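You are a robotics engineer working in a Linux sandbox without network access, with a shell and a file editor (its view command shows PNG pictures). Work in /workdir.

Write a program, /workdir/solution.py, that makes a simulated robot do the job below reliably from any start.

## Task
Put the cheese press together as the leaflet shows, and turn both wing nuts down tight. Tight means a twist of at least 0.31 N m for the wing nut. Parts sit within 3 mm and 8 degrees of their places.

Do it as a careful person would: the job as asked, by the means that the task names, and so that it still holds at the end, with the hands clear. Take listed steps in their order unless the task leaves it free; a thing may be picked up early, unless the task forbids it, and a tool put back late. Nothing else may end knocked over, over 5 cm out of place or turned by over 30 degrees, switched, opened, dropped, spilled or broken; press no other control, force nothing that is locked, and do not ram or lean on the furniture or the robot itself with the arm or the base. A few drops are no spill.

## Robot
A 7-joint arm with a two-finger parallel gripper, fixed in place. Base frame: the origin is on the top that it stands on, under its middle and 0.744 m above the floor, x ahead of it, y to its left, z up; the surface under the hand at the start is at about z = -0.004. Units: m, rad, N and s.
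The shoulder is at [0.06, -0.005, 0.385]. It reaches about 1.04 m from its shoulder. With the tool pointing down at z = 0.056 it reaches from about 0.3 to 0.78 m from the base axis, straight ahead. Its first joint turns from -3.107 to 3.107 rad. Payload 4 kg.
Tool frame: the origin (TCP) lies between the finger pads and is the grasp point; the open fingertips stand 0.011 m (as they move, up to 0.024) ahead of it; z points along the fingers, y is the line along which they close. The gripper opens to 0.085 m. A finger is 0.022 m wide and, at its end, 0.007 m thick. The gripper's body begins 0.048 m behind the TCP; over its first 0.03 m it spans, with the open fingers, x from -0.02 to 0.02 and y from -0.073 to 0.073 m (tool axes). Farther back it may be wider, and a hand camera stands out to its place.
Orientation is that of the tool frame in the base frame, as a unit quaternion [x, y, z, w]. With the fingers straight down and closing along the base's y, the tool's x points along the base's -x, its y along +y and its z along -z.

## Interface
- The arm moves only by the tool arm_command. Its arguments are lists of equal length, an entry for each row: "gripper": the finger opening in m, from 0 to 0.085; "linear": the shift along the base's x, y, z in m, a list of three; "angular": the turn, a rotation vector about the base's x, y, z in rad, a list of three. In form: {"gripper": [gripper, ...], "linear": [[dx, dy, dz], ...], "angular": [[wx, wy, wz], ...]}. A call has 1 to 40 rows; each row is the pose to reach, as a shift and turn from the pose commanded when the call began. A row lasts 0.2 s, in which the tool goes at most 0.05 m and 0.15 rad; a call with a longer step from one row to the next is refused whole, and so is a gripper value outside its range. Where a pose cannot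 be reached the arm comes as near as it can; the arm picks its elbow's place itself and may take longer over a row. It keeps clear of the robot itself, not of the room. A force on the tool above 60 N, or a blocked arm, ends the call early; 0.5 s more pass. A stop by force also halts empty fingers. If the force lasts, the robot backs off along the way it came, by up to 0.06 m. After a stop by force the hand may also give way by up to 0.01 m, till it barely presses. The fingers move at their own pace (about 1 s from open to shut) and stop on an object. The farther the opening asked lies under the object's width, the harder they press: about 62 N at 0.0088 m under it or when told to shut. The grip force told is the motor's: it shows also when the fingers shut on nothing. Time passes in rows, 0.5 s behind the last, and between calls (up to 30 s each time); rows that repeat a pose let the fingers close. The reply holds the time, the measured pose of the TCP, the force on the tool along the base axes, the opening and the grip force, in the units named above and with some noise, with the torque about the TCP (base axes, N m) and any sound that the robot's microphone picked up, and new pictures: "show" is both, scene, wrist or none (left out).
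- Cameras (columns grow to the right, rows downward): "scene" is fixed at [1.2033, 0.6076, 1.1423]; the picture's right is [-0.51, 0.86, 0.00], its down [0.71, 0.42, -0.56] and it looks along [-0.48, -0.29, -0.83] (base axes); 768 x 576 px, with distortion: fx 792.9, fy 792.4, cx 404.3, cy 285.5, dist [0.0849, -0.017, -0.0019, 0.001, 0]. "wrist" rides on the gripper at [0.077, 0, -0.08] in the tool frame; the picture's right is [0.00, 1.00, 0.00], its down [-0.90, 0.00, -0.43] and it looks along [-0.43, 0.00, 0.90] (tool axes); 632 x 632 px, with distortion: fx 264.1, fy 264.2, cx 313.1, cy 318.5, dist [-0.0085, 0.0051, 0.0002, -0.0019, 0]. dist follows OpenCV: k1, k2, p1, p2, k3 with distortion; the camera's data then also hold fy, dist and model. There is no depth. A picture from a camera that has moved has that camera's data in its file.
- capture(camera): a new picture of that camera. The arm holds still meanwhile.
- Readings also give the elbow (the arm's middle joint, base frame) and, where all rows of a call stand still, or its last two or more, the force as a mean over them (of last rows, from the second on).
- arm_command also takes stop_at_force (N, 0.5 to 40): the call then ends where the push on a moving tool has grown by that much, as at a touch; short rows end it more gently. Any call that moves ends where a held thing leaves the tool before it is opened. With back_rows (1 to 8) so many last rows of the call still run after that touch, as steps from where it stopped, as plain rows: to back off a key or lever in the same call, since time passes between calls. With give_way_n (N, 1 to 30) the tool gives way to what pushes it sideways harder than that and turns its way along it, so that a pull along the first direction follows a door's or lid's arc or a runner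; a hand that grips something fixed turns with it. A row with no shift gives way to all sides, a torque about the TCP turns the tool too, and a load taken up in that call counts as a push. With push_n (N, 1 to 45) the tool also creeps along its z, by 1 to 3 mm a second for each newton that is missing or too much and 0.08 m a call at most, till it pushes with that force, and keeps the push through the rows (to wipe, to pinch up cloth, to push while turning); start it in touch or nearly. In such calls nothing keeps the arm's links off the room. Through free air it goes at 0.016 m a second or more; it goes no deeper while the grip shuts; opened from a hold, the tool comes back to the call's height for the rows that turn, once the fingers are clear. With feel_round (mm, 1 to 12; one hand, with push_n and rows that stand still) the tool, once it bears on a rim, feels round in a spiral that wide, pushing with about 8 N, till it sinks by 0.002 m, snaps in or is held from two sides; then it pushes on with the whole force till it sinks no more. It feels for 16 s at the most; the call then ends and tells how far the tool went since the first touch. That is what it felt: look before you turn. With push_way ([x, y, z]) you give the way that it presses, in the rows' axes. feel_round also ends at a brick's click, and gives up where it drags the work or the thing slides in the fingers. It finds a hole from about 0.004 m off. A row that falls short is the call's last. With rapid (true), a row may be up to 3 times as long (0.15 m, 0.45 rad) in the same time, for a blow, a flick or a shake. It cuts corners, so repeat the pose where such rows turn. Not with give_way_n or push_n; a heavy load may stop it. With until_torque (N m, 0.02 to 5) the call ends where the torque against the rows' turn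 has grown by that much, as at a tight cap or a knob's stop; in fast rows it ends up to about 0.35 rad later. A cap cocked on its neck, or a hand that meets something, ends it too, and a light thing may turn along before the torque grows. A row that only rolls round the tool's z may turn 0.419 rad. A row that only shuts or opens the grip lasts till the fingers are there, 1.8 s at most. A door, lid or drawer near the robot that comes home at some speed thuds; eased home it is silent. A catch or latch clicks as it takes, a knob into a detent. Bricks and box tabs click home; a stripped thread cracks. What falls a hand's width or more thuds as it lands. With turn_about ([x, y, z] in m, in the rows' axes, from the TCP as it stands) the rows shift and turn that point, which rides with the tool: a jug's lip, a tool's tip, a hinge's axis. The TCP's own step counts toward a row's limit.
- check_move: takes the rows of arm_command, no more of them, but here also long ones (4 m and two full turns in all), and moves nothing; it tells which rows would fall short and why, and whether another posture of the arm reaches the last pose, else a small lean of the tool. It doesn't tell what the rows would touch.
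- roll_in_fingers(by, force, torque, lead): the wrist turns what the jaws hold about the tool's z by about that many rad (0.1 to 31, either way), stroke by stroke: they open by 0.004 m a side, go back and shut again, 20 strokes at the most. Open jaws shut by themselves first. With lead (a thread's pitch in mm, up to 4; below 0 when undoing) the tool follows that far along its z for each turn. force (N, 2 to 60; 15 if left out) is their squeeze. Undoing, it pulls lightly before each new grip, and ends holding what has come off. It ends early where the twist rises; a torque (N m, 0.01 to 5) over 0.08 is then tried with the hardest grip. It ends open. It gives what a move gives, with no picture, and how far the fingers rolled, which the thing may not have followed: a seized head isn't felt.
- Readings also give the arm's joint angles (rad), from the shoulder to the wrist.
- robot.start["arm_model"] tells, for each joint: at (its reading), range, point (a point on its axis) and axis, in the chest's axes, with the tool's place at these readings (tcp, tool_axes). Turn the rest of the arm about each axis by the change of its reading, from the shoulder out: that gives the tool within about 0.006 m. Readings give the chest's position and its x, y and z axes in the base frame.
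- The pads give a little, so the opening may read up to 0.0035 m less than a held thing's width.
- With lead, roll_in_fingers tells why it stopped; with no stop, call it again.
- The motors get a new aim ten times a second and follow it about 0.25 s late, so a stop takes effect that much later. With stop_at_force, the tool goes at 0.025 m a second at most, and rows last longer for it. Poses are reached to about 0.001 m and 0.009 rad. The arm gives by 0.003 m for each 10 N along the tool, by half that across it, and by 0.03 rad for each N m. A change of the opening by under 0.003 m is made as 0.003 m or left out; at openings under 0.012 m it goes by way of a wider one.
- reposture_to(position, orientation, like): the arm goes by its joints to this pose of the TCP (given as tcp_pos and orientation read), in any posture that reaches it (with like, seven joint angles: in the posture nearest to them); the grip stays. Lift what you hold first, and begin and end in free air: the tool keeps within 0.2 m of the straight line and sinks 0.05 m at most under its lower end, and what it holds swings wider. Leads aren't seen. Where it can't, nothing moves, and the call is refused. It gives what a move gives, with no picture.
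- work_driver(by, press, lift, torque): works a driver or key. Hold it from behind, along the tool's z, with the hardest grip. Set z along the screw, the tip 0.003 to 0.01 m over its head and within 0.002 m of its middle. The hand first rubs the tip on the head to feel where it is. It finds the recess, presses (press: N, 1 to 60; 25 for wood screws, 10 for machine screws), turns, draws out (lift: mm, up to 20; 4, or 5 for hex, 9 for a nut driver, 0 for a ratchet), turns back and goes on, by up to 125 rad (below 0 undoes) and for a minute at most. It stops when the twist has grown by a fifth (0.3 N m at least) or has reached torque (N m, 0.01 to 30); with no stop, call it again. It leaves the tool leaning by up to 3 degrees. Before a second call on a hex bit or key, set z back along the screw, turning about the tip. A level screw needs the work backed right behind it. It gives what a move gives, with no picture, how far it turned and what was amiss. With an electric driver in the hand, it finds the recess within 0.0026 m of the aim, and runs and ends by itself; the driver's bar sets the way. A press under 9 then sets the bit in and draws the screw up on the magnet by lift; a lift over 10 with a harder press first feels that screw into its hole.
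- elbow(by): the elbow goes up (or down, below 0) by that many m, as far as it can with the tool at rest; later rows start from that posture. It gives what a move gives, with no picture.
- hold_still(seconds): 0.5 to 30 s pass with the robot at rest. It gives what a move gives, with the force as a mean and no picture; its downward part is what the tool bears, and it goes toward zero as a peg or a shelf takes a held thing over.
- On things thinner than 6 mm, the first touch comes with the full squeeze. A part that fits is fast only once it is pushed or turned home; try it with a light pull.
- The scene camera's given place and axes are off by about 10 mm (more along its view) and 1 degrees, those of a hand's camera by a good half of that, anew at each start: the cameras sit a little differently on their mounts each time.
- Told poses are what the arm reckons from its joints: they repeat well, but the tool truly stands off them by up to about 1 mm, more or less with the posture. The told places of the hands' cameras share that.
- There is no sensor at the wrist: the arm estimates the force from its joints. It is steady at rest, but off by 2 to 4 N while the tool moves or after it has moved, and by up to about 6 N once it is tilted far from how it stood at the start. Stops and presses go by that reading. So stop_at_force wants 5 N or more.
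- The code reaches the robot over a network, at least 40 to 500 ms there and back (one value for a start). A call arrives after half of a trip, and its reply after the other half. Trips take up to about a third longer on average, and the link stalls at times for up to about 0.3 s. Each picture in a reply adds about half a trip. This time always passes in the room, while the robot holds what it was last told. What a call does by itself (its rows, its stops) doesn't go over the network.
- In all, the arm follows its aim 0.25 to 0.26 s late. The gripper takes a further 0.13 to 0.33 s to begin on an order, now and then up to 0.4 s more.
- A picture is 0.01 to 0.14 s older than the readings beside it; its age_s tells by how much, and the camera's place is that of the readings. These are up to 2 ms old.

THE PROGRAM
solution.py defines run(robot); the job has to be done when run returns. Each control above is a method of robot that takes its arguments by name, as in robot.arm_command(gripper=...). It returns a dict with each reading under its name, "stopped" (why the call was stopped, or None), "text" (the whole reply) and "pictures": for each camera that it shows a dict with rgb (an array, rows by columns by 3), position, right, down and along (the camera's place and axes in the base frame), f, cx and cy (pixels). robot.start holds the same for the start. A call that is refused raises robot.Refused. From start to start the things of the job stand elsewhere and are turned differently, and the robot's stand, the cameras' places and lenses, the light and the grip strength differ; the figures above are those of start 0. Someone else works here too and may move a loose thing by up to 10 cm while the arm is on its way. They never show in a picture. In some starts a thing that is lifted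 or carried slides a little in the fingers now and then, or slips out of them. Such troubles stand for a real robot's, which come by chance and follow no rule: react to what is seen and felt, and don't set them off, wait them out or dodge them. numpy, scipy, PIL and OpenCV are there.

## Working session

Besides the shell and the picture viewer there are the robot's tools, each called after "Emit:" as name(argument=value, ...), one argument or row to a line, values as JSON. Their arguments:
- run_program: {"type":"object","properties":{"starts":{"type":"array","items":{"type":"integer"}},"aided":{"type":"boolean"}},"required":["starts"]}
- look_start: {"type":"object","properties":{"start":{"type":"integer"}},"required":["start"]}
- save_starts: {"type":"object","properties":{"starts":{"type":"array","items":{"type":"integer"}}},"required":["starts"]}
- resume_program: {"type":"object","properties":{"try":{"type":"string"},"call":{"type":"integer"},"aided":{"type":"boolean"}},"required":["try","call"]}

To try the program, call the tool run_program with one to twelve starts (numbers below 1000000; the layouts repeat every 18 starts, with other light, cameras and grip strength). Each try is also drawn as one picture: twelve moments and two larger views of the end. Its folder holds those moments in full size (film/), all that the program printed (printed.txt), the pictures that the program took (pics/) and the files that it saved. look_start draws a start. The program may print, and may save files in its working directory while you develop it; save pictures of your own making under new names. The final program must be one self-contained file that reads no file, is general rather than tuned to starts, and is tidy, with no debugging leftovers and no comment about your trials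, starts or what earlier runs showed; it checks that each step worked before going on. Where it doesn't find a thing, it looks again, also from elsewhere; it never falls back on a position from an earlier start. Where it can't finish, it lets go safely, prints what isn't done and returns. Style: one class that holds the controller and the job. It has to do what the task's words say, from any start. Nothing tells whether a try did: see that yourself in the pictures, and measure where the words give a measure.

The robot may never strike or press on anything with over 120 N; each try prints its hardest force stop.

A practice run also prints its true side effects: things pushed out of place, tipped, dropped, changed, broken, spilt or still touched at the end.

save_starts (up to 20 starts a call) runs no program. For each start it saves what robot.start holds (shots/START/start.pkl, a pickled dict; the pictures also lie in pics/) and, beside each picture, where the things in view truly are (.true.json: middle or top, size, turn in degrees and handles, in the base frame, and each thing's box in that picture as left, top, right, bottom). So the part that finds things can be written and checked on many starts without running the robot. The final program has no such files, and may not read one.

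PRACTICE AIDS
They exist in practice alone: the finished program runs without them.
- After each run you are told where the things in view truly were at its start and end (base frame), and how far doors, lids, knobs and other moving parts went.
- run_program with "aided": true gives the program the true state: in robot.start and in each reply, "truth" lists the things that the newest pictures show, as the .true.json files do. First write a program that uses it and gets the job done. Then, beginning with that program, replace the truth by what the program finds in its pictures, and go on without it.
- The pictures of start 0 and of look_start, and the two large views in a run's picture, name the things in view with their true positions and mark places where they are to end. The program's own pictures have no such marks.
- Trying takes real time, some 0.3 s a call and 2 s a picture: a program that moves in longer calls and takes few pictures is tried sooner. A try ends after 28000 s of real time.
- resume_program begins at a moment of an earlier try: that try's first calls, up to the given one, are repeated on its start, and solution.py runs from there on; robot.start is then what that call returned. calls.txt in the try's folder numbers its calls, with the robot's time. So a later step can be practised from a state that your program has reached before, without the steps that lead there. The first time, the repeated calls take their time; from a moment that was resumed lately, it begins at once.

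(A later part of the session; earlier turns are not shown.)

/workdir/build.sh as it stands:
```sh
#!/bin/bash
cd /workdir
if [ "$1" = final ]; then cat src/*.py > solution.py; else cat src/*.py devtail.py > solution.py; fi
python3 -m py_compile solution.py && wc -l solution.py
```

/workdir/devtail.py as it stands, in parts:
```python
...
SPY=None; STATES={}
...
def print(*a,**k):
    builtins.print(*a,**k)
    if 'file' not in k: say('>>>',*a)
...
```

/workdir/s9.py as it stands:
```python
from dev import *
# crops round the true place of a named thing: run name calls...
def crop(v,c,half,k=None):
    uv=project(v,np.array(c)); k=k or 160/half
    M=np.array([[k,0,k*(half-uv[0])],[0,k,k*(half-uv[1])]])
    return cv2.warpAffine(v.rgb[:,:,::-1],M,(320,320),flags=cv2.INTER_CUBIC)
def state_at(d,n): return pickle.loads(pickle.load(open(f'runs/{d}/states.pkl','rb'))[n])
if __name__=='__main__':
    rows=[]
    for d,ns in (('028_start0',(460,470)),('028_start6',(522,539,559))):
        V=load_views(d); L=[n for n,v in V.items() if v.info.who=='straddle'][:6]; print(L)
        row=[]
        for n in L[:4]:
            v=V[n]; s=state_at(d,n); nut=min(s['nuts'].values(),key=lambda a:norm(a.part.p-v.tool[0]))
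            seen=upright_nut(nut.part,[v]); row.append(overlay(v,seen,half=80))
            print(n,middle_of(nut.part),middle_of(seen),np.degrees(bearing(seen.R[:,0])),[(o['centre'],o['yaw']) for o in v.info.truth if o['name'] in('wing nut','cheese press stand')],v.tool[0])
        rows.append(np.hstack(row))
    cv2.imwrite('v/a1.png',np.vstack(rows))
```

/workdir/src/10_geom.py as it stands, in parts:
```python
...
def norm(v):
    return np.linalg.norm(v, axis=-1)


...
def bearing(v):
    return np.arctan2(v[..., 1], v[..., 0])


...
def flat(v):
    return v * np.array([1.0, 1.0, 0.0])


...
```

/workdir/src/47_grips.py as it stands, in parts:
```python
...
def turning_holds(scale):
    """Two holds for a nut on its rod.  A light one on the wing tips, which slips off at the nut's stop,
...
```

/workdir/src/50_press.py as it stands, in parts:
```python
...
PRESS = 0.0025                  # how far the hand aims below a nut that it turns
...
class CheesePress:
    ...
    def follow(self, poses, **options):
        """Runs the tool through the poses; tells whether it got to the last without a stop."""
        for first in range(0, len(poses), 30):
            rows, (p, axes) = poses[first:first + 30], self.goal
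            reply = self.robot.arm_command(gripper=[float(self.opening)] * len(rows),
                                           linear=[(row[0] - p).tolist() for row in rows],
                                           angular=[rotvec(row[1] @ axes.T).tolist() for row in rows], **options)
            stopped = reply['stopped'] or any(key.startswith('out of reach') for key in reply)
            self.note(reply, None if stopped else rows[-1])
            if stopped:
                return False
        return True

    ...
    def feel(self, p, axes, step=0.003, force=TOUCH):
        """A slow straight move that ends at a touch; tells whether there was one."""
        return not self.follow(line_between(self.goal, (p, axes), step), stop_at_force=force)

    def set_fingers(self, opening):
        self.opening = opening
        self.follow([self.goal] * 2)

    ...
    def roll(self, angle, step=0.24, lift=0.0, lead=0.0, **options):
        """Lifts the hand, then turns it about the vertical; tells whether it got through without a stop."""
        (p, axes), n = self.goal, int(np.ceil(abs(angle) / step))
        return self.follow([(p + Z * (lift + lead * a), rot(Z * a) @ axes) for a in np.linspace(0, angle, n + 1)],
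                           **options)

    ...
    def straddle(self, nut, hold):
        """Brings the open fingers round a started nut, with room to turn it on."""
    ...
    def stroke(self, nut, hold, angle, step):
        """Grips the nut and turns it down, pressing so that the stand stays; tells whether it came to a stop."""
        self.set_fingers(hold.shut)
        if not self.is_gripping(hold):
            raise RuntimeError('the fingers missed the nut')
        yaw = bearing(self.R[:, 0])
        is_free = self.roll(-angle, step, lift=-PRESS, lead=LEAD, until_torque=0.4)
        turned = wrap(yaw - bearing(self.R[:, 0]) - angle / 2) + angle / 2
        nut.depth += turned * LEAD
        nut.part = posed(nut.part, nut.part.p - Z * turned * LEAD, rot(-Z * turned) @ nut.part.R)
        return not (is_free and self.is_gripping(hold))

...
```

```bash
cd /workdir && show() { awk -v a=$2 -v b=$3 '$1>=a && $1<=b' runs/$1/dev_calls.txt | sed -E 's/arm_command //; s/the commanded pose.*//; s/until_torque/UT/; s/stop_at_force/SF/' | cut -c1-${4:-215}; }; declare -f show > show.sh; show 030_start6 512 529; echo; show 030_start6 560 576; echo; show 030_start15 530 551; echo; show 030_start8 566 591
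```

```text
512 2 {} t 1218.6 [0.4952, 0.2209, 0.2103] F [-0.64, 0.19, 3.28] T [-0.1, 0.18, 0.08] w 0.0548 0.0 q [ 0.86  0.7   0.63  1.66 -0.48  0.96 -1.15]  
513 15 {} t 1222.4 [0.4958, 0.2206, 0.2099] F [2.5, 2.5, 2.7] T [-0.38, 0.5, 0.08] w 0.0548 0.1 q [ 0.31  0.65 -0.24  1.64  0.19  0.87  1.42]  
514 2 {} t 1224.5 [0.4956, 0.2202, 0.2103] F [1.52, 1.97, 4.13] T [-0.36, 0.51, 0.06] w 0.0444 45.0 q [ 0.31  0.65 -0.24  1.64  0.18  0.87  1.42]  
515 15 {'UT': 0.4} t 1225.9 [0.4943, 0.2199, 0.2102] F [-2.1, 0.5, 3.8] T [-0.27, 0.19, 0.09] w 0.0444 44.2 q [ 0.34  0.64 -0.2   1.65  0.16  0.87  1.3 ] stopped in row 4: the torque grew by the amount asked; the co
516 2 {} t 1227.5 [0.4957, 0.2203, 0.2101] F [-0.86, 0.53, 3.47] T [-0.21, -0.02, 0.19] w 0.0548 0.1 q [ 0.33  0.65 -0.21  1.64  0.16  0.87  1.3 ]  
518 20 {} t 1234.1 [0.4956, 0.2219, 0.2151] F [0.2, 0.5, 3.5] T [-0.21, 0.14, 0.01] w 0.0548 0.0 q [ 0.69  0.64  0.34  1.65 -0.26  0.9  -0.35]  
519 2 {} t 1235.3 [0.4957, 0.2218, 0.2152] F [0.27, 0.51, 3.56] T [-0.22, 0.17, 0.01] w 0.0548 0.1 q [ 0.69  0.64  0.34  1.65 -0.26  0.9  -0.35]  
520 1 {'SF': 7} t 1236.4 [0.4932, 0.2218, 0.216] F [-0.8, 0.1, 3.5] T [-0.06, 0.02, 0.04] w 0.0548 0.0 q [ 0.69  0.63  0.34  1.66 -0.26  0.9  -0.37]  
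521 2 {} t 1238.6 [0.4929, 0.2198, 0.2152] F [-0.93, -1.54, 3.12] T [-0.15, 0.06, 0.06] w 0.0176 64.3 q [ 0.69  0.63  0.34  1.66 -0.26  0.9  -0.37]  
522 30 {'UT': 0.4} t 1241.8 [0.4929, 0.22, 0.2152] F [-1.1, 0.1, 2.4] T [-0.19, 0.01, 0.1] w 0.0176 64.6 q [ 0.71  0.64  0.37  1.66 -0.28  0.9  -0.46] stopped in row 12: the torque grew by the amount asked; the comm
523 1 {} t 1243.0 [0.4929, 0.22, 0.2152] F [-2.1, -0.2, 6.4] T [-0.2, 0.05, 0.04] w 0.0176 64.2 q [ 0.71  0.64  0.37  1.66 -0.28  0.9  -0.46]  
524 2 {} t 1244.2 [0.493, 0.22, 0.2152] F [-2.7, -0.6, 8.2] T [-0.23, 0.06, 0.22] w 0.0176 64.5 q [ 0.71  0.64  0.37  1.66 -0.28  0.9  -0.47]  
525 2 {} t 1245.4 [0.493, 0.22, 0.2152] F [-2.6, -0.7, 8.2] T [-0.2, 0.05, 0.21] w 0.0176 64.0 q [ 0.71  0.64  0.37  1.66 -0.28  0.9  -0.47]  
526 2 {} t 1246.6 [0.493, 0.22, 0.2152] F [-2.4, -1.0, 8.1] T [-0.21, 0.06, 0.52] w 0.0176 64.5 q [ 0.71  0.64  0.37  1.66 -0.28  0.9  -0.47]  
527 2 {} t 1247.9 [0.493, 0.2199, 0.2152] F [-2.3, -1.2, 8.2] T [-0.21, 0.05, 0.75] w 0.0176 64.4 q [ 0.71  0.64  0.37  1.66 -0.28  0.9  -0.47]  
528 2 {} t 1250.2 [0.493, 0.2199, 0.2151] F [-0.93, 0.87, 2.46] T [-0.19, 0.01, 0.02] w 0.0544 0.0 q [ 0.71  0.64  0.37  1.66 -0.28  0.9  -0.47]  
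529 2 {} t 1251.4 [0.4923, 0.2201, 0.2545] F [0.1, 1.8, 3.5] T [-0.34, 0.06, -0.04] w 0.0544 0.0 q [ 0.72  0.58  0.4   1.62 -0.26  1.   -0.52]  

560 1 {} t 1321.0 [0.4948, 0.2196, 0.2103] F [-0.03, 1.05, 4.01] T [-0.14, 0.17, 0.1] w 0.0544 0.1 q [ 0.12  0.71 -0.55  1.64  0.44  0.92  0.98]  
561 2 {} t 1323.4 [0.4942, 0.2195, 0.2094] F [-0.51, 2.07, 3.91] T [-0.21, 0.56, 0.09] w 0.0444 41.5 q [ 0.12  0.71 -0.55  1.63  0.44  0.93  0.98]  
562 14 {'UT': 0.4} t 1324.7 [0.4967, 0.2182, 0.2095] F [2.6, 0.4, 3.3] T [-0.26, 0.23, 0.03] w 0.0444 41.6 q [ 0.13  0.71 -0.55  1.62  0.44  0.94  0.98] stopped in row 3: the torque grew by the amount asked; the com
563 2 {} t 1326.3 [0.4944, 0.2192, 0.2093] F [0.15, 0.83, 2.31] T [-0.18, 0.13, 0.11] w 0.0548 0.1 q [ 0.13  0.71 -0.55  1.63  0.44  0.93  0.98]  
565 20 {} t 1332.7 [0.4937, 0.2209, 0.2136] F [-0.3, 1.3, 3.7] T [-0.2, 0.04, 0.05] w 0.0548 0.0 q [ 0.47  0.62  0.    1.65  0.    0.87 -0.69]  
566 2 {} t 1334.0 [0.4937, 0.2214, 0.2137] F [-0.27, 1.82, 3.29] T [-0.26, 0.05, 0.06] w 0.0548 0.0 q [ 0.47  0.63  0.    1.64  0.    0.87 -0.69]  
567 1 {'SF': 7} t 1335.0 [0.4965, 0.2203, 0.2153] F [1.3, 1.4, 2.8] T [-0.23, 0.34, 0.07] w 0.0548 0.0 q [ 0.47  0.63  0.    1.64 -0.    0.88 -0.69]  
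568 2 {} t 1337.5 [0.4963, 0.2192, 0.2152] F [0.34, 0.35, 3.09] T [-0.3, 0.28, 0.04] w 0.0176 65.3 q [ 0.47  0.63  0.    1.64  0.    0.88 -0.69]  
569 30 {'UT': 0.4} t 1341.5 [0.4963, 0.2192, 0.2151] F [0.3, 0.1, 2.2] T [-0.23, 0.15, 0.25] w 0.0176 65.7 q [ 0.49  0.63  0.05  1.64 -0.03  0.88 -0.82] stopped in row 14: the torque grew by the amount asked; the co
570 1 {} t 1342.6 [0.4963, 0.2192, 0.2151] F [-0.6, -0.3, 6.0] T [-0.24, 0.2, 0.18] w 0.0176 65.0 q [ 0.49  0.63  0.05  1.64 -0.03  0.88 -0.82]  
571 2 {} t 1343.8 [0.4963, 0.2192, 0.2151] F [-1.1, -0.7, 7.7] T [-0.24, 0.2, 0.4] w 0.0176 65.0 q [ 0.49  0.63  0.05  1.64 -0.03  0.88 -0.82]  
572 2 {} t 1345.0 [0.4963, 0.2192, 0.2151] F [-1.2, -0.8, 8.0] T [-0.23, 0.21, 0.39] w 0.0176 64.8 q [ 0.49  0.63  0.05  1.64 -0.03  0.88 -0.82]  
573 2 {} t 1346.3 [0.4963, 0.2192, 0.2151] F [-1.1, -1.0, 7.7] T [-0.25, 0.2, 0.67] w 0.0176 64.5 q [ 0.49  0.63  0.05  1.64 -0.04  0.88 -0.82]  
574 2 {} t 1347.5 [0.4963, 0.2192, 0.2151] F [-0.9, -1.2, 7.7] T [-0.24, 0.22, 0.94] w 0.0176 64.9 q [ 0.49  0.63  0.05  1.64 -0.04  0.88 -0.82]  
575 2 {} t 1349.8 [0.4963, 0.2191, 0.2151] F [0.73, 0.77, 1.89] T [-0.21, 0.17, 0.18] w 0.0544 0.0 q [ 0.49  0.63  0.05  1.64 -0.04  0.88 -0.82]  
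576 2 {} t 1351.0 [0.4961, 0.2191, 0.2544] F [1.6, 0.9, 3.0] T [-0.17, 0.36, 0.03] w 0.0544 0.0 q [ 0.5   0.57  0.06  1.59 -0.04  0.98 -0.85]  

530 1 {'SF': 7} t 1241.2 [0.3014, 0.0689, 0.2165] F [-1.4, -1.0, -1.0] T [-0.08, -0.33, -0.06] w 0.0533 0.0 q [ 0.05  0.23 -0.26  2.38  0.11  0.55  1.94]  
531 2 {} t 1243.4 [0.3001, 0.0683, 0.2168] F [-1.99, -1.19, -1.15] T [-0.16, -0.27, -0.1] w 0.0173 51.9 q [ 0.05  0.23 -0.26  2.38  0.11  0.55  1.94]  
532 30 {'UT': 0.4} t 1247.1 [0.3006, 0.0682, 0.2169] F [-1.1, 0.7, -1.9] T [-0.36, -0.15, -0.07] w 0.0168 50.6 q [ 0.08  0.22 -0.22  2.38  0.1   0.55  1.79] stopped in row 14: the torque grew by the amount asked; th
533 1 {} t 1248.1 [0.3006, 0.0682, 0.2169] F [-1.8, 0.7, 3.8] T [-0.36, -0.12, -0.08] w 0.0168 51.3 q [ 0.08  0.22 -0.22  2.38  0.1   0.55  1.79]  
534 2 {} t 1249.3 [0.3006, 0.0682, 0.2169] F [-2.4, -0.2, 6.9] T [-0.33, -0.08, 0.16] w 0.0168 50.6 q [ 0.08  0.22 -0.22  2.38  0.1   0.55  1.79]  
535 2 {} t 1250.6 [0.3006, 0.0682, 0.2169] F [-2.4, -0.1, 6.8] T [-0.33, -0.09, 0.12] w 0.0168 51.9 q [ 0.08  0.22 -0.22  2.38  0.1   0.55  1.79]  
536 2 {} t 1251.9 [0.3006, 0.0682, 0.2169] F [-2.4, -0.5, 7.3] T [-0.34, -0.1, 0.34] w 0.0168 51.4 q [ 0.08  0.22 -0.22  2.38  0.1   0.54  1.79]  
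537 2 {} t 1253.1 [0.3006, 0.0682, 0.2169] F [-2.2, -0.6, 6.2] T [-0.35, -0.06, 0.39] w 0.0168 51.3 q [ 0.08  0.22 -0.22  2.38  0.1   0.54  1.79]  
538 2 {} t 1254.3 [0.3006, 0.0681, 0.217] F [-2.3, -1.8, 7.6] T [-0.15, -0.01, 0.42] w 0.0168 51.4 q [ 0.08  0.22 -0.22  2.38  0.09  0.54  1.78]  
539 2 {} t 1255.5 [0.3006, 0.0684, 0.217] F [-3.0, -1.0, 7.3] T [-0.15, -0.28, 0.42] w 0.0168 51.4 q [ 0.09  0.22 -0.22  2.38  0.1   0.54  1.78]  
540 2 {} t 1256.7 [0.3006, 0.0686, 0.217] F [-2.5, -1.1, 7.5] T [-0.21, -0.09, 0.47] w 0.0168 51.5 q [ 0.09  0.22 -0.22  2.38  0.09  0.54  1.77]  
541 2 {} t 1257.9 [0.3009, 0.0688, 0.2171] F [-3.0, 1.4, 6.2] T [-0.04, -0.18, 0.5] w 0.0168 51.4 q [ 0.09  0.22 -0.22  2.38  0.09  0.54  1.76]  
542 2 {} t 1259.1 [0.301, 0.0689, 0.2171] F [-0.7, 1.3, 5.9] T [-0.1, 0.12, 0.47] w 0.0168 51.8 q [ 0.09  0.22 -0.22  2.38  0.09  0.54  1.76]  
543 2 {} t 1260.3 [0.301, 0.0689, 0.2171] F [-0.6, 1.5, 5.4] T [-0.08, 0.1, 0.42] w 0.0168 51.6 q [ 0.09  0.22 -0.22  2.38  0.09  0.54  1.76]  
544 2 {} t 1261.5 [0.3011, 0.069, 0.2171] F [-1.6, 0.9, 6.5] T [-0.05, -0.12, 0.54] w 0.0168 51.7 q [ 0.09  0.22 -0.21  2.38  0.09  0.54  1.75]  
545 2 {} t 1262.8 [0.3013, 0.0692, 0.2171] F [-2.2, 0.9, 7.4] T [0.04, -0.26, 0.49] w 0.0168 52.0 q [ 0.1   0.22 -0.21  2.38  0.09  0.54  1.74]  
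546 2 {} t 1264.0 [0.3014, 0.0693, 0.2171] F [-1.4, 1.0, 6.6] T [0.05, -0.04, 0.58] w 0.0168 52.0 q [ 0.1   0.22 -0.21  2.38  0.09  0.54  1.73]  
547 2 {} t 1265.2 [0.3019, 0.0694, 0.2173] F [-1.5, 1.1, 6.7] T [0.07, -0.1, 0.61] w 0.0168 52.1 q [ 0.1   0.22 -0.21  2.38  0.09  0.54  1.72]  
548 2 {} t 1266.4 [0.3019, 0.0694, 0.2173] F [-1.1, 1.4, 5.9] T [0.05, -0.11, 0.61] w 0.0168 51.9 q [ 0.1   0.22 -0.21  2.38  0.09  0.54  1.72]  
549 2 {} t 1267.6 [0.3019, 0.0695, 0.2173] F [0.5, 1.5, 5.4] T [0.1, 0.02, 0.63] w 0.0168 51.8 q [ 0.1   0.22 -0.2   2.38  0.09  0.54  1.71]  
550 2 {} t 1270.0 [0.302, 0.0695, 0.2173] F [0.0, 0.43, -1.94] T [-0.1, 0.09, -0.15] w 0.0528 0.0 q [ 0.1   0.22 -0.2   2.38  0.09  0.54  1.71]  
551 2 {} t 1271.3 [0.3004, 0.0679, 0.255] F [0.1, 0.7, -2.7] T [-0.33, -0.08, -0.09] w 0.0528 0.0 q [ 0.08  0.12 -0.22  2.32  0.04  0.71  1.74]  

566 1 {'SF': 7} t 1179.6 [0.2889, 0.1112, 0.2207] F [1.0, 1.5, 0.0] T [-0.39, 0.08, -0.05] w 0.0547 0.0 q [ 0.31  0.22 -0.16  2.37  0.07  0.56  0.99]  
567 2 {} t 1181.6 [0.2904, 0.1105, 0.2208] F [1.97, 0.49, 0.06] T [-0.4, -0.06, -0.11] w 0.0184 61.5 q [ 0.31  0.22 -0.16  2.37  0.07  0.56  0.99]  
568 30 {'UT': 0.4} t 1183.0 [0.2904, 0.1107, 0.2208] F [0.6, 1.0, -0.5] T [-0.33, -0.09, -0.18] w 0.0184 61.1 q [ 0.31  0.22 -0.16  2.37  0.07  0.56  0.96] stopped in row 5: the torque grew by the amount asked; the 
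569 1 {} t 1183.8 [0.2904, 0.1107, 0.2208] F [-0.5, 0.6, 5.0] T [-0.33, -0.05, -0.13] w 0.0184 60.9 q [ 0.31  0.22 -0.16  2.37  0.07  0.56  0.97]  
570 2 {} t 1184.8 [0.2904, 0.1107, 0.2208] F [-0.6, 0.5, 5.4] T [-0.33, -0.07, -0.09] w 0.0184 61.3 q [ 0.31  0.22 -0.16  2.37  0.07  0.56  0.97]  
571 2 {} t 1185.8 [0.2904, 0.1107, 0.2208] F [-0.5, 0.0, 5.7] T [-0.36, -0.04, 0.17] w 0.0184 61.6 q [ 0.31  0.22 -0.16  2.37  0.07  0.56  0.96]  
572 2 {} t 1186.8 [0.2904, 0.1107, 0.2208] F [-0.4, 0.0, 5.3] T [-0.34, -0.08, 0.19] w 0.0184 60.9 q [ 0.32  0.22 -0.15  2.37  0.07  0.56  0.96]  
573 2 {} t 1187.8 [0.2904, 0.1107, 0.2208] F [-0.2, 0.0, 5.0] T [-0.34, -0.08, 0.24] w 0.0184 60.2 q [ 0.32  0.22 -0.15  2.37  0.07  0.56  0.95]  
574 2 {} t 1188.7 [0.2904, 0.1107, 0.2208] F [-0.4, 0.1, 5.3] T [-0.37, -0.08, 0.12] w 0.0184 61.5 q [ 0.32  0.22 -0.15  2.37  0.07  0.56  0.95]  
575 2 {} t 1189.7 [0.2904, 0.1107, 0.2208] F [-0.3, 0.0, 5.7] T [-0.41, -0.06, 0.26] w 0.0184 61.6 q [ 0.32  0.22 -0.15  2.37  0.07  0.56  0.94]  
576 2 {} t 1190.7 [0.2904, 0.1108, 0.2208] F [-0.3, 0.2, 5.1] T [-0.37, -0.07, 0.25] w 0.0184 61.8 q [ 0.32  0.22 -0.15  2.37  0.07  0.56  0.93]  
577 2 {} t 1191.7 [0.2904, 0.1108, 0.2208] F [-0.4, 0.2, 5.7] T [-0.44, -0.07, 0.25] w 0.0184 61.1 q [ 0.32  0.22 -0.15  2.37  0.07  0.56  0.92]  
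578 2 {} t 1192.7 [0.2904, 0.1108, 0.2208] F [-0.4, 0.0, 5.9] T [-0.41, -0.07, 0.22] w 0.0184 61.0 q [ 0.33  0.22 -0.14  2.37  0.07  0.56  0.92]  
579 2 {} t 1193.7 [0.2904, 0.1108, 0.2208] F [-0.4, 0.1, 5.8] T [-0.41, -0.08, 0.22] w 0.0184 60.4 q [ 0.33  0.22 -0.14  2.37  0.07  0.56  0.91]  
580 2 {} t 1194.7 [0.2904, 0.1108, 0.2208] F [-0.8, 0.3, 5.9] T [-0.41, -0.1, 0.22] w 0.0184 60.8 q [ 0.33  0.22 -0.14  2.37  0.07  0.56  0.9 ]  
581 2 {} t 1195.7 [0.2904, 0.1108, 0.2208] F [-1.2, 0.4, 8.2] T [-0.37, -0.08, 0.19] w 0.0184 60.8 q [ 0.33  0.22 -0.14  2.37  0.07  0.56  0.9 ]  
582 2 {} t 1196.7 [0.2904, 0.1108, 0.2208] F [-1.2, 0.5, 8.1] T [-0.36, -0.08, 0.21] w 0.0184 61.0 q [ 0.34  0.22 -0.14  2.37  0.07  0.56  0.89]  
583 2 {} t 1197.6 [0.2903, 0.1108, 0.2208] F [-1.2, 0.7, 8.0] T [-0.4, -0.08, 0.23] w 0.0184 60.8 q [ 0.34  0.22 -0.14  2.37  0.07  0.56  0.88]  
584 2 {} t 1198.6 [0.2903, 0.1109, 0.2208] F [-1.3, 0.7, 8.1] T [-0.44, -0.1, 0.25] w 0.0184 60.6 q [ 0.34  0.22 -0.13  2.37  0.07  0.56  0.87]  
585 2 {} t 1199.6 [0.2903, 0.1109, 0.2208] F [-1.4, 0.7, 8.1] T [-0.43, -0.11, 0.17] w 0.0184 60.6 q [ 0.34  0.22 -0.13  2.37  0.07  0.56  0.87]  
586 2 {} t 1200.6 [0.2904, 0.1108, 0.2209] F [-1.2, 0.6, 7.4] T [-0.42, -0.09, 0.23] w 0.0184 60.5 q [ 0.33  0.22 -0.13  2.37  0.06  0.56  0.87]  
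587 2 {} t 1201.6 [0.2904, 0.1108, 0.2209] F [-1.4, 1.1, 7.5] T [-0.48, -0.13, 0.19] w 0.0184 60.5 q [ 0.33  0.22 -0.13  2.37  0.06  0.56  0.87]  
588 2 {} t 1202.6 [0.2904, 0.1108, 0.2209] F [-1.3, 1.1, 7.2] T [-0.49, -0.04, 0.26] w 0.0184 60.2 q [ 0.34  0.22 -0.13  2.37  0.06  0.56  0.86]  
589 2 {} t 1203.6 [0.2904, 0.1108, 0.2209] F [-1.2, 1.0, 7.6] T [-0.48, -0.02, 0.21] w 0.0184 60.6 q [ 0.34  0.22 -0.13  2.37  0.06  0.56  0.86]  
590 2 {} t 1205.6 [0.2904, 0.1108, 0.2208] F [-0.07, 2.13, -1.59] T [-0.44, -0.07, -0.09] w 0.0547 0.1 q [ 0.34  0.22 -0.13  2.37  0.06  0.56  0.85]  
```

```bash
cd /workdir && . ./show.sh; show 030_start8 481 487 200; show 030_start8 559 565 200; tail -12 runs/030_start8/log.txt | cut -c1-150; python3 -c "
import pickle;print([n for n in pickle.load(open('runs/030_start8/states.pkl','rb')) if 440<n<600])"
cat > devopts.py <<'E'
RESUME=('030_start8',564)
def tr(job,tag):
    SPY.capture(camera='scene')
    print(tag,'yaw %.3f'%bearing(job.R[:,0]),'T %.2f'%job.twist,'w',job.width,[(o['name'][:6],o['centre'],o['yaw'],o['tilt']) for o in SPY.truth if o['name'] in('wing nut','cheese press stand')],[(o['yaw'],o['tilt']) for o in SPY.truth if o['name'] in('thrust collar','top bar')])
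def main(job):
    nut=job.nuts[1] if norm(flat(job.nuts[1].part.p-job.p))<0.02 else job.nuts[-1]
    _,hold=turning_holds(job.stand.scale)
    job.straddle(nut,hold); tr(job,'open')
    job.set_fingers(hold.shut); job.roll(0,lift=-PRESS); tr(job,'shut')
    for i in range(14):
        T=[]
        for k in range(4): job.roll(-0.014); T.append(job.twist)
        tr(job,str(T))
        if job.twist>0.9: break
    job.set_fingers(hold.open); tr(job,'open')
E
./build.sh
```

```text
481 15 {'UT': 0.4} t 999.2 [0.2911, 0.109, 0.2189] F [3.5, -0.5, 8.7] T [-0.25, 0.17, -0.05] w 0.0439 26.5 q [ 0.64  0.22  0.24  2.37 -0.09  0.56 -1.46]  
482 2 {} t 1001.0 [0.2911, 0.109, 0.2189] F [1.38, 1.65, 0.37] T [-0.24, 0.02, -0.1] w 0.0552 0.0 q [ 0.64  0.22  0.24  2.37 -0.09  0.56 -1.46]  
483 15 {} t 1004.6 [0.2903, 0.1098, 0.2188] F [-0.7, 0.4, -0.2] T [-0.26, -0.22, 0.06] w 0.0552 0.1 q [ 0.02  0.25 -0.5   2.37  0.23  0.56  1.33]  
484 2 {} t 1006.2 [0.2907, 0.1101, 0.2187] F [0.54, 1.0, 0.06] T [-0.17, -0.13, 0.07] w 0.0439 27.0 q [ 0.02  0.25 -0.5   2.37  0.23  0.56  1.33]  
485 15 {'UT': 0.4} t 1008.9 [0.2903, 0.1094, 0.2178] F [-1.6, 2.7, 0.5] T [-0.25, -0.16, -0.43] w 0.0444 25.1 q [ 0.4   0.22 -0.05  2.37  0.03  0.55 -0.29] stopped in row 11: the torque grew by the am
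486 2 {} t 1010.3 [0.2911, 0.1099, 0.2177] F [-1.1, 1.18, 0.27] T [-0.15, -0.05, -0.11] w 0.0547 0.1 q [ 0.4   0.22 -0.05  2.37  0.03  0.55 -0.27]  
487 2 {} t 1011.3 [0.2914, 0.1099, 0.2605] F [0.1, 1.0, -0.6] T [-0.22, -0.17, -0.19] w 0.0547 0.1 q [ 0.39  0.11 -0.06  2.3   0.02  0.74 -0.26]  
559 8 {'SF': 7} t 1168.8 [0.2891, 0.1104, 0.2181] F [0.7, 2.0, 0.7] T [-0.36, -0.02, 0.06] w 0.0545 0.0 q [ 0.54  0.22  0.12  2.38 -0.05  0.55 -0.05]  
560 1 {} t 1169.6 [0.2894, 0.1106, 0.2185] F [0.77, 1.98, 0.76] T [-0.37, 0.01, 0.05] w 0.0547 0.0 q [ 0.54  0.21  0.12  2.38 -0.05  0.55 -0.05]  
561 2 {} t 1171.2 [0.289, 0.1111, 0.2176] F [0.38, 2.42, 0.57] T [-0.4, -0.01, 0.04] w 0.0439 26.5 q [ 0.54  0.22  0.12  2.38 -0.05  0.55 -0.05]  
562 8 {'UT': 0.4} t 1172.3 [0.2894, 0.1108, 0.2175] F [0.6, 0.4, 0.3] T [-0.32, -0.07, -0.4] w 0.0444 26.7 q [ 0.55  0.22  0.12  2.38 -0.05  0.55 -0.09] stopped in row 3: the torque grew by the amount
563 2 {} t 1173.7 [0.289, 0.1116, 0.2174] F [0.42, 0.79, -0.43] T [-0.29, -0.19, -0.09] w 0.0547 0.0 q [ 0.55  0.22  0.12  2.38 -0.05  0.55 -0.08]  
565 13 {} t 1178.8 [0.2903, 0.1109, 0.221] F [0.1, 1.6, -0.1] T [-0.41, -0.15, -0.03] w 0.0547 0.0 q [ 0.3   0.22 -0.16  2.37  0.07  0.56  1.  ]  
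[795]   straddle nut [290.7 100.  203.3] yaw 106 tilt 0 sc 0.53 (err [-0.3 -0.  -0.7] yaw -75 tilt 0)
[797]   stroke True depth 7.80 w 0.0184 q [ 0.15  0.22 -0.29  2.38  0.12  0.56  0.8 ]
[822]   straddle nut [292.8  98.  202. ] yaw 108 tilt 0 sc 0.55 (err [ 1.8 -2.  -2. ] yaw -78 tilt 0)
[825]   stroke True depth 7.81 w 0.0439 q [ 0.35  0.22 -0.06  2.38  0.02  0.55 -0.15]
[829]   straddle nut [290.9  97.6 203.1] yaw 106 tilt 0 sc 0.53 (err [-1.1 -0.4 -0.9] yaw -75 tilt 0)
[831]   stroke True depth 7.82 w 0.0184 q [ 0.12  0.22 -0.31  2.37  0.12  0.56  0.83]
[853]   twist 0.47
[860]   straddle nut [467.4 138.7 199.3] yaw 38 tilt 0 sc 0.55 (err [-1.6 -0.3 -2.7] yaw -141 tilt 0)
[862]   stroke True depth 9.57 w 0.0189 q [ 0.3   0.52 -0.04  1.84  0.03  0.78 -0.16]
[882]   twist 0.80
[883] >>> The press is put together, and both wing nuts are tight.
[883] end t 1592.3 real 2218
[443, 451, 452, 490, 533, 557, 564, 591, 598]
1676 solution.py
```

Emit:
resume_program(
  try="030_start8",
  call=564,
  aided=true,
)

```text
start 8: the program ran to its end; ended at 1243 s after 79 calls; force stops 0; side effects: none; picture: runs/031_start8/film.png
truly, at the start (base frame, m): cheese press stand middle [0.382, 0.117, 0.098], turned -175.0 degrees; whey pan middle [0.577, 0.178, 0.006], turned -175.0 degrees; cheese mould middle [0.582, 0.049, 0.031], turned 6.0 degrees; follower disc middle [0.707, 0.069, 0.022], turned -175.0 degrees; pusher block middle [0.468, -0.026, 0.039], turned 8.0 degrees; pressure bar middle [0.803, 0.119, 0.006], turned 98.0 degrees; top bar middle [0.768, -0.035, 0.002], turned 11.0 degrees; coil spring middle [0.763, 0.114, 0.016], turned 95.0 degrees; thrust collar middle [0.74, 0.175, 0.001], turned 99.0 degrees; coil spring middle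 [0.747, 0.012, 0.016], turned -85.0 degrees; thrust collar middle [0.577, 0.178, 0.005], turned 95.0 degrees; wing nut middle [0.729, 0.241, 0.004], turned -109.0 degrees; wing nut middle [0.687, 0.164, 0.004], turned 29.0 degrees; cheese press leaflet middle [0.384, -0.186, 0.125], turned -180.0 degrees
truly, at the end (base frame, m): cheese press stand middle [0.381, 0.113, 0.098], turned -179.0 degrees; whey pan middle [0.381, 0.114, 0.036], turned 171.0 degrees; cheese mould middle [0.38, 0.113, 0.064], turned 23.0 degrees; follower disc middle [0.38, 0.113, 0.059], turned -114.0 degrees; pusher block middle [0.38, 0.114, 0.085], turned 55.0 degrees; pressure bar middle [0.381, 0.113, 0.126], turned -179.0 degrees; top bar middle [0.381, 0.113, 0.178], turned 1.0 degrees; coil spring middle [0.472, 0.114, 0.153], turned 94.0 degrees; thrust collar middle [0.291, 0.111, 0.188], turned 84.0 degrees; coil spring middle [0.29, 0.112, 0.156], turned 7.0 degrees; thrust collar middle [0.472, 0.114, 0.186], turned 88.0 degrees; wing nut middle [0.291, 0.112, 0.204], turned -105.0 degrees; wing nut middle [0.472, 0.114, 0.202], turned -154.0 degrees; cheese press leaflet middle [0.384, -0.186, 0.125], turned -180.0 degrees
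.0, 0), ('wing n', [0.472, 0.123, 0.202], -151.0, 0)] [(4.0, 1), (87.0, 1), (91.0, 1)]
[0.32, 0.37, 0.41, 0.41] yaw 1.254 T 0.41 w 0.0179 [('cheese', [0.381, 0.117, 0.098], -176.0, 0), ('wing n', [0.291, 0.111, 0.204], -78.0, 0), ('wing n', [0.472, 0.123, 0.202], -151.0, 0)] [(4.0, 1), (87.0, 1), (91.0, 1)]
[0.53, 0.4, 0.44, 0.53] yaw 1.197 T 0.53 w 0.0179 [('cheese', [0.381, 0.117, 0.098], -176.0, 0), ('wing n', [0.291, 0.111, 0.204], -81.0, 0), ('wing n', [0.472, 0.123, 0.202], -151.0, 0)] [(4.0, 1), (87.0, 1), (91.0, 1)]
[0.41, 0.53, 0.47, 0.5] yaw 1.139 T 0.50 w 0.0179 [('cheese', [0.381, 0.117, 0.098], -177.0, 0), ('wing n', [0.29, 0.111, 0.204], -84.0, 1), ('wing n', [0.472, 0.122, 0.202], -152.0, 0)] [(4.0, 1), (87.0, 1), (91.0, 1)]
[0.35, 0.55, 0.41, 0.6] yaw 1.087 T 0.60 w 0.0179 [('cheese', [0.381, 0.117, 0.098], -177.0, 0), ('wing n', [0.29, 0.111, 0.204], -87.0, 1), ('wing n', [0.472, 0.122, 0.202], -152.0, 0)] [(4.0, 1), (87.0, 1), (91.0, 1)]
[0.53, 0.73, 0.55, 0.58] yaw 1.031 T 0.58 w 0.0179 [('cheese', [0.381, 0.116, 0.098], -177.0, 0), ('wing n', [0.29, 0.111, 0.204], -90.0, 1), ('wing n', [0.472, 0.122, 0.202], -152.0, 0)] [(4.0, 1), (87.0, 1), (91.0, 1)]
[0.67, 0.59, 0.7, 0.6] yaw 0.977 T 0.60 w 0.0179 [('cheese', [0.381, 0.116, 0.098], -177.0, 0), ('wing n', [0.291, 0.111, 0.204], -93.0, 1), ('wing n', [0.472, 0.12, 0.202], -152.0, 0)] [(3.0, 1), (86.0, 1), (90.0, 1)]
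[0.63, 0.47, 0.62, 0.52] yaw 0.920 T 0.52 w 0.0179 [('cheese', [0.381, 0.115, 0.098], -178.0, 0), ('wing n', [0.29, 0.112, 0.204], -96.0, 1), ('wing n', [0.472, 0.119, 0.202], -153.0, 0)] [(3.0, 1), (86.0, 1), (90.0, 1)]
[0.56, 0.73, 0.6, 0.55] yaw 0.865 T 0.55 w 0.0179 [('cheese', [0.381, 0.115, 0.098], -178.0, 0), ('wing n', [0.29, 0.112, 0.204], -99.0, 1), ('wing n', [0.472, 0.118, 0.202], -153.0, 0)] [(2.0, 1), (85.0, 1), (90.0, 1)]
[0.48, 0.57, 0.5, 0.43] yaw 0.813 T 0.43 w 0.0179 [('cheese', [0.381, 0.114, 0.098], -178.0, 0), ('wing n', [0.291, 0.112, 0.204], -102.0, 1), ('wing n', [0.472, 0.117, 0.202], -153.0, 0)] [(2.0, 1), (85.0, 1), (89.0, 1)]
[0.63, 0.56, 0.57, 0.57] yaw 0.754 T 0.57 w 0.0179 [('cheese', [0.381, 0.113, 0.098], -179.0, 0), ('wing n', [0.291, 0.112, 0.204], -105.0, 1), ('wing n', [0.472, 0.114, 0.202], -154.0, 0)] [(1.0, 1), (84.0, 1), (88.0, 1)]
open yaw 0.752 T -0.01 w 0.0547 [('cheese', [0.381, 0.113, 0.098], -179.0, 0), ('wing n', [0.291, 0.112, 0.204], -105.0, 1), ('wing n', [0.472, 0.114, 0.202], -154.0, 0)] [(1.0, 1), (84.0, 1), (88.0, 1)]
```

```bash
cd /workdir && cat > s14.py <<'E'
from s9 import *
import re
for d in sys.argv[1:]:
    V=pickle.load(open(f'runs/{d}/views.pkl','rb')); print('==',d)
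    calls={int(l.split()[0]):l for l in open(f'runs/{d}/dev_calls.txt')}
    last=None; out=[]
    for r in V:
        if r['who']!='straddle': continue
        st=[o for o in r['truth'] if 'stand' in o['name']][0]
        ev=[]
        for n in range(last or r['n'],r['n']):
            l=calls.get(n,'')
            if 'until_torque' in l:
                T=re.search(r'T \[(.*?)\] w (\S+) (\S+)',l); ev.append('%s%s/%d'%('*' if 'grew' in l else '~' if 'left' in l else '',T.group(1).split()[-1],float(re.search(r'\] w (\S+) (\S+)',calls[n-1]).group(2))))
        out.append('%s -> [%d] %d'%(' '.join(ev[-3:]),r['n'],st['yaw'])); last=r['n']
    print(' | '.join(out[:9]))
E
python3 s14.py 030_start6 030_start8 030_start9 030_start13 030_start14 030_start15 030_start28 028_start0 028_start2 028_start6 028_start7 028_start12; head -3 runs/031_start8/printed.txt | cut -c1-200;  sed -n 4,6p runs/031_start8/printed.txt | cut -c1-100
```

```text
== 030_start6
 -> [436] -178 | 0.04/45 0.09/44 0.04/38 -> [474] -178 | 0.23/44 0.19/43 *0.09/45 -> [517] 177 | *0.1/64 -> [531] 177 |  -> [552] 177 |  -> [557] 177 | *0.03/41 -> [564] 170 | *0.25/65 -> [578] 170 | *0.05/41 -> [585] 169
== 030_start8
 -> [452] -175 | -0.01/27 -0.05/26 *-0.43/27 -> [490] -176 | -0.06/26 -0.01/26 *-0.14/26 -> [533] -177 | *-0.03/68 -> [557] -177 | *-0.4/26 -> [564] -176 | *-0.18/61 -> [591] -176 | *-0.42/26 -> [598] -175 | *-0.15/61 -> [626] -176 | *-0.54/27 -> [633] -174
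== 030_start9
 -> [518] -141 | 0.05/46 0.22/45 0.04/45 -> [556] -141 | 0.14/45 0.18/44 *-0.02/45 -> [607] -141 | *0.11/73 -> [621] -141 | 0.17/41 0.05/41 *-0.03/47 -> [636] -141 | *0.18/65 -> [651] -141
== 030_start13
 -> [726] -179 | -0.04/17 0.04/17 0.08/17 -> [764] -179 | -0.02/17 0.12/17 *-0.13/17 -> [811] -180 | *0.16/30 -> [827] -180 | 0.13/17 *-0.06/17 -> [838] -179 | *0.03/29 -> [852] -179
== 030_start14
 -> [405] -178 | 0.04/23 -0.05/23 -0.17/24 -> [439] -178 | -0.11/23 -0.03/24 ~-0.2/24 -> [478] -178 | *-0.05/47 -> [496] -178 | ~-0.1/23 -> [503] -178 | *-0.04/48 -> [520] -178
== 030_start15
 -> [414] -179 | -0.12/37 0.07/36 -0.03/38 -> [448] -179 | -0.23/36 -0.27/37 ~-0.23/20 -> [495] -179 | *-0.13/48 -> [513] -180 | -0.02/34 -0.03/35 *-0.19/36 -> [528] -180 | *-0.07/51 -> [553] 176 |  -> [576] 174 |  -> [581] 174 | ~0.07/36 -> [588] 174
== 030_start28
 -> [734] -175 | 0.0/22 -0.03/21 0.11/21 -> [768] -175 | 0.06/22 0.06/21 *-0.13/22 -> [807] -175 | *-0.06/50 -> [829] -175 | 0.21/21 *-0.03/21 -> [840] -175 | *0.24/55 -> [859] -175
== 028_start0
 -> [430] -179 | 0.04/25 0.05/24 -0.14/24 -> [460] -179 | 0.17/23 ~-0.12/18 -> [471] -179 |  -> [491] -179 |  -> [496] -179 | 0.05/24 0.0/24 ~-0.15/24 -> [527] -179 | *-0.02/54 -> [540] -179 | 0.19/21 ~0.02/24 -> [551] -180 | *-0.1/48 -> [567] -180
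== 028_start2
 -> [422] -130 | 0.29/32 0.05/32 0.02/32 -> [453] -130 | 0.14/32 0.24/32 *-0.01/31 -> [496] -130 | *0.1/76 -> [524] -130 | 0.34/32 *0.03/32 -> [535] -130 | *0.04/78 -> [550] -130
== 028_start6
 -> [441] -178 | 0.12/43 0.08/38 0.01/44 -> [471] -178 | 0.21/44 0.32/43 *0.02/43 -> [522] 179 | *0.12/61 -> [539] 179 |  -> [559] 179 |  -> [579] 179 |  -> [598] 179 |  -> [617] 179 |  -> [637] 179
== 028_start7
 -> [756] -41 | 0.07/18 0.04/17 0.05/18 -> [790] -41 | 0.05/18 0.2/18 ~0.11/18 -> [837] -41 | *0.17/35 -> [852] -41 | 0.29/17 ~-0.01/18 -> [863] -41 | *0.19/37 -> [879] -41
== 028_start12
 -> [455] 177 | 0.01/28 0.18/29 0.2/30 -> [489] 177 | 0.12/29 0.13/29 *0.06/29 -> [528] 177 | *0.16/61 -> [545] 177 | 0.21/28 *0.21/29 -> [556] 177 | *0.16/74 -> [573] 177
open yaw 1.513 T -0.04 w 0.0547 [('cheese', [0.381, 0.117, 0.098], -176.0, 0), ('wing n', [0.291, 0.111, 0.204], -69.0, 0), ('wing n', [0.472, 0.123, 0.202], -151.0, 0)] [(4.0, 1), (87.0, 1), (91.0, 1
shut yaw 1.513 T -0.03 w 0.0184 [('cheese', [0.381, 0.117, 0.098], -176.0, 0), ('wing n', [0.291, 0.111, 0.204], -69.0, 0), ('wing n', [0.472, 0.123, 0.202], -151.0, 0)] [(4.0, 1), (87.0, 1), (91.0, 1
[0.3, 0.32, 0.32, 0.33] yaw 1.469 T 0.33 w 0.0184 [('cheese', [0.381, 0.117, 0.098], -176.0, 0), ('wing n', [0.291, 0.111, 0.204], -70.0, 0), ('wing n', [0.472, 0.123, 0.202], -151.0, 0)] [(4.0, 1), (
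[0.27, 0.22, 0.3, 0.3] yaw 1.409 T 0.30 w 0.0179 [('cheese', [0.381, 0.117, 0.098], -176.0, 0), ('wi
[0.33, 0.2, 0.2, 0.15] yaw 1.355 T 0.15 w 0.0179 [('cheese', [0.381, 0.117, 0.098], -176.0, 0), ('wi
[0.16, 0.3, 0.28, 0.3] yaw 1.304 T 0.30 w 0.0179 [('cheese', [0.381, 0.117, 0.098], -176.0, 0), ('wi
```

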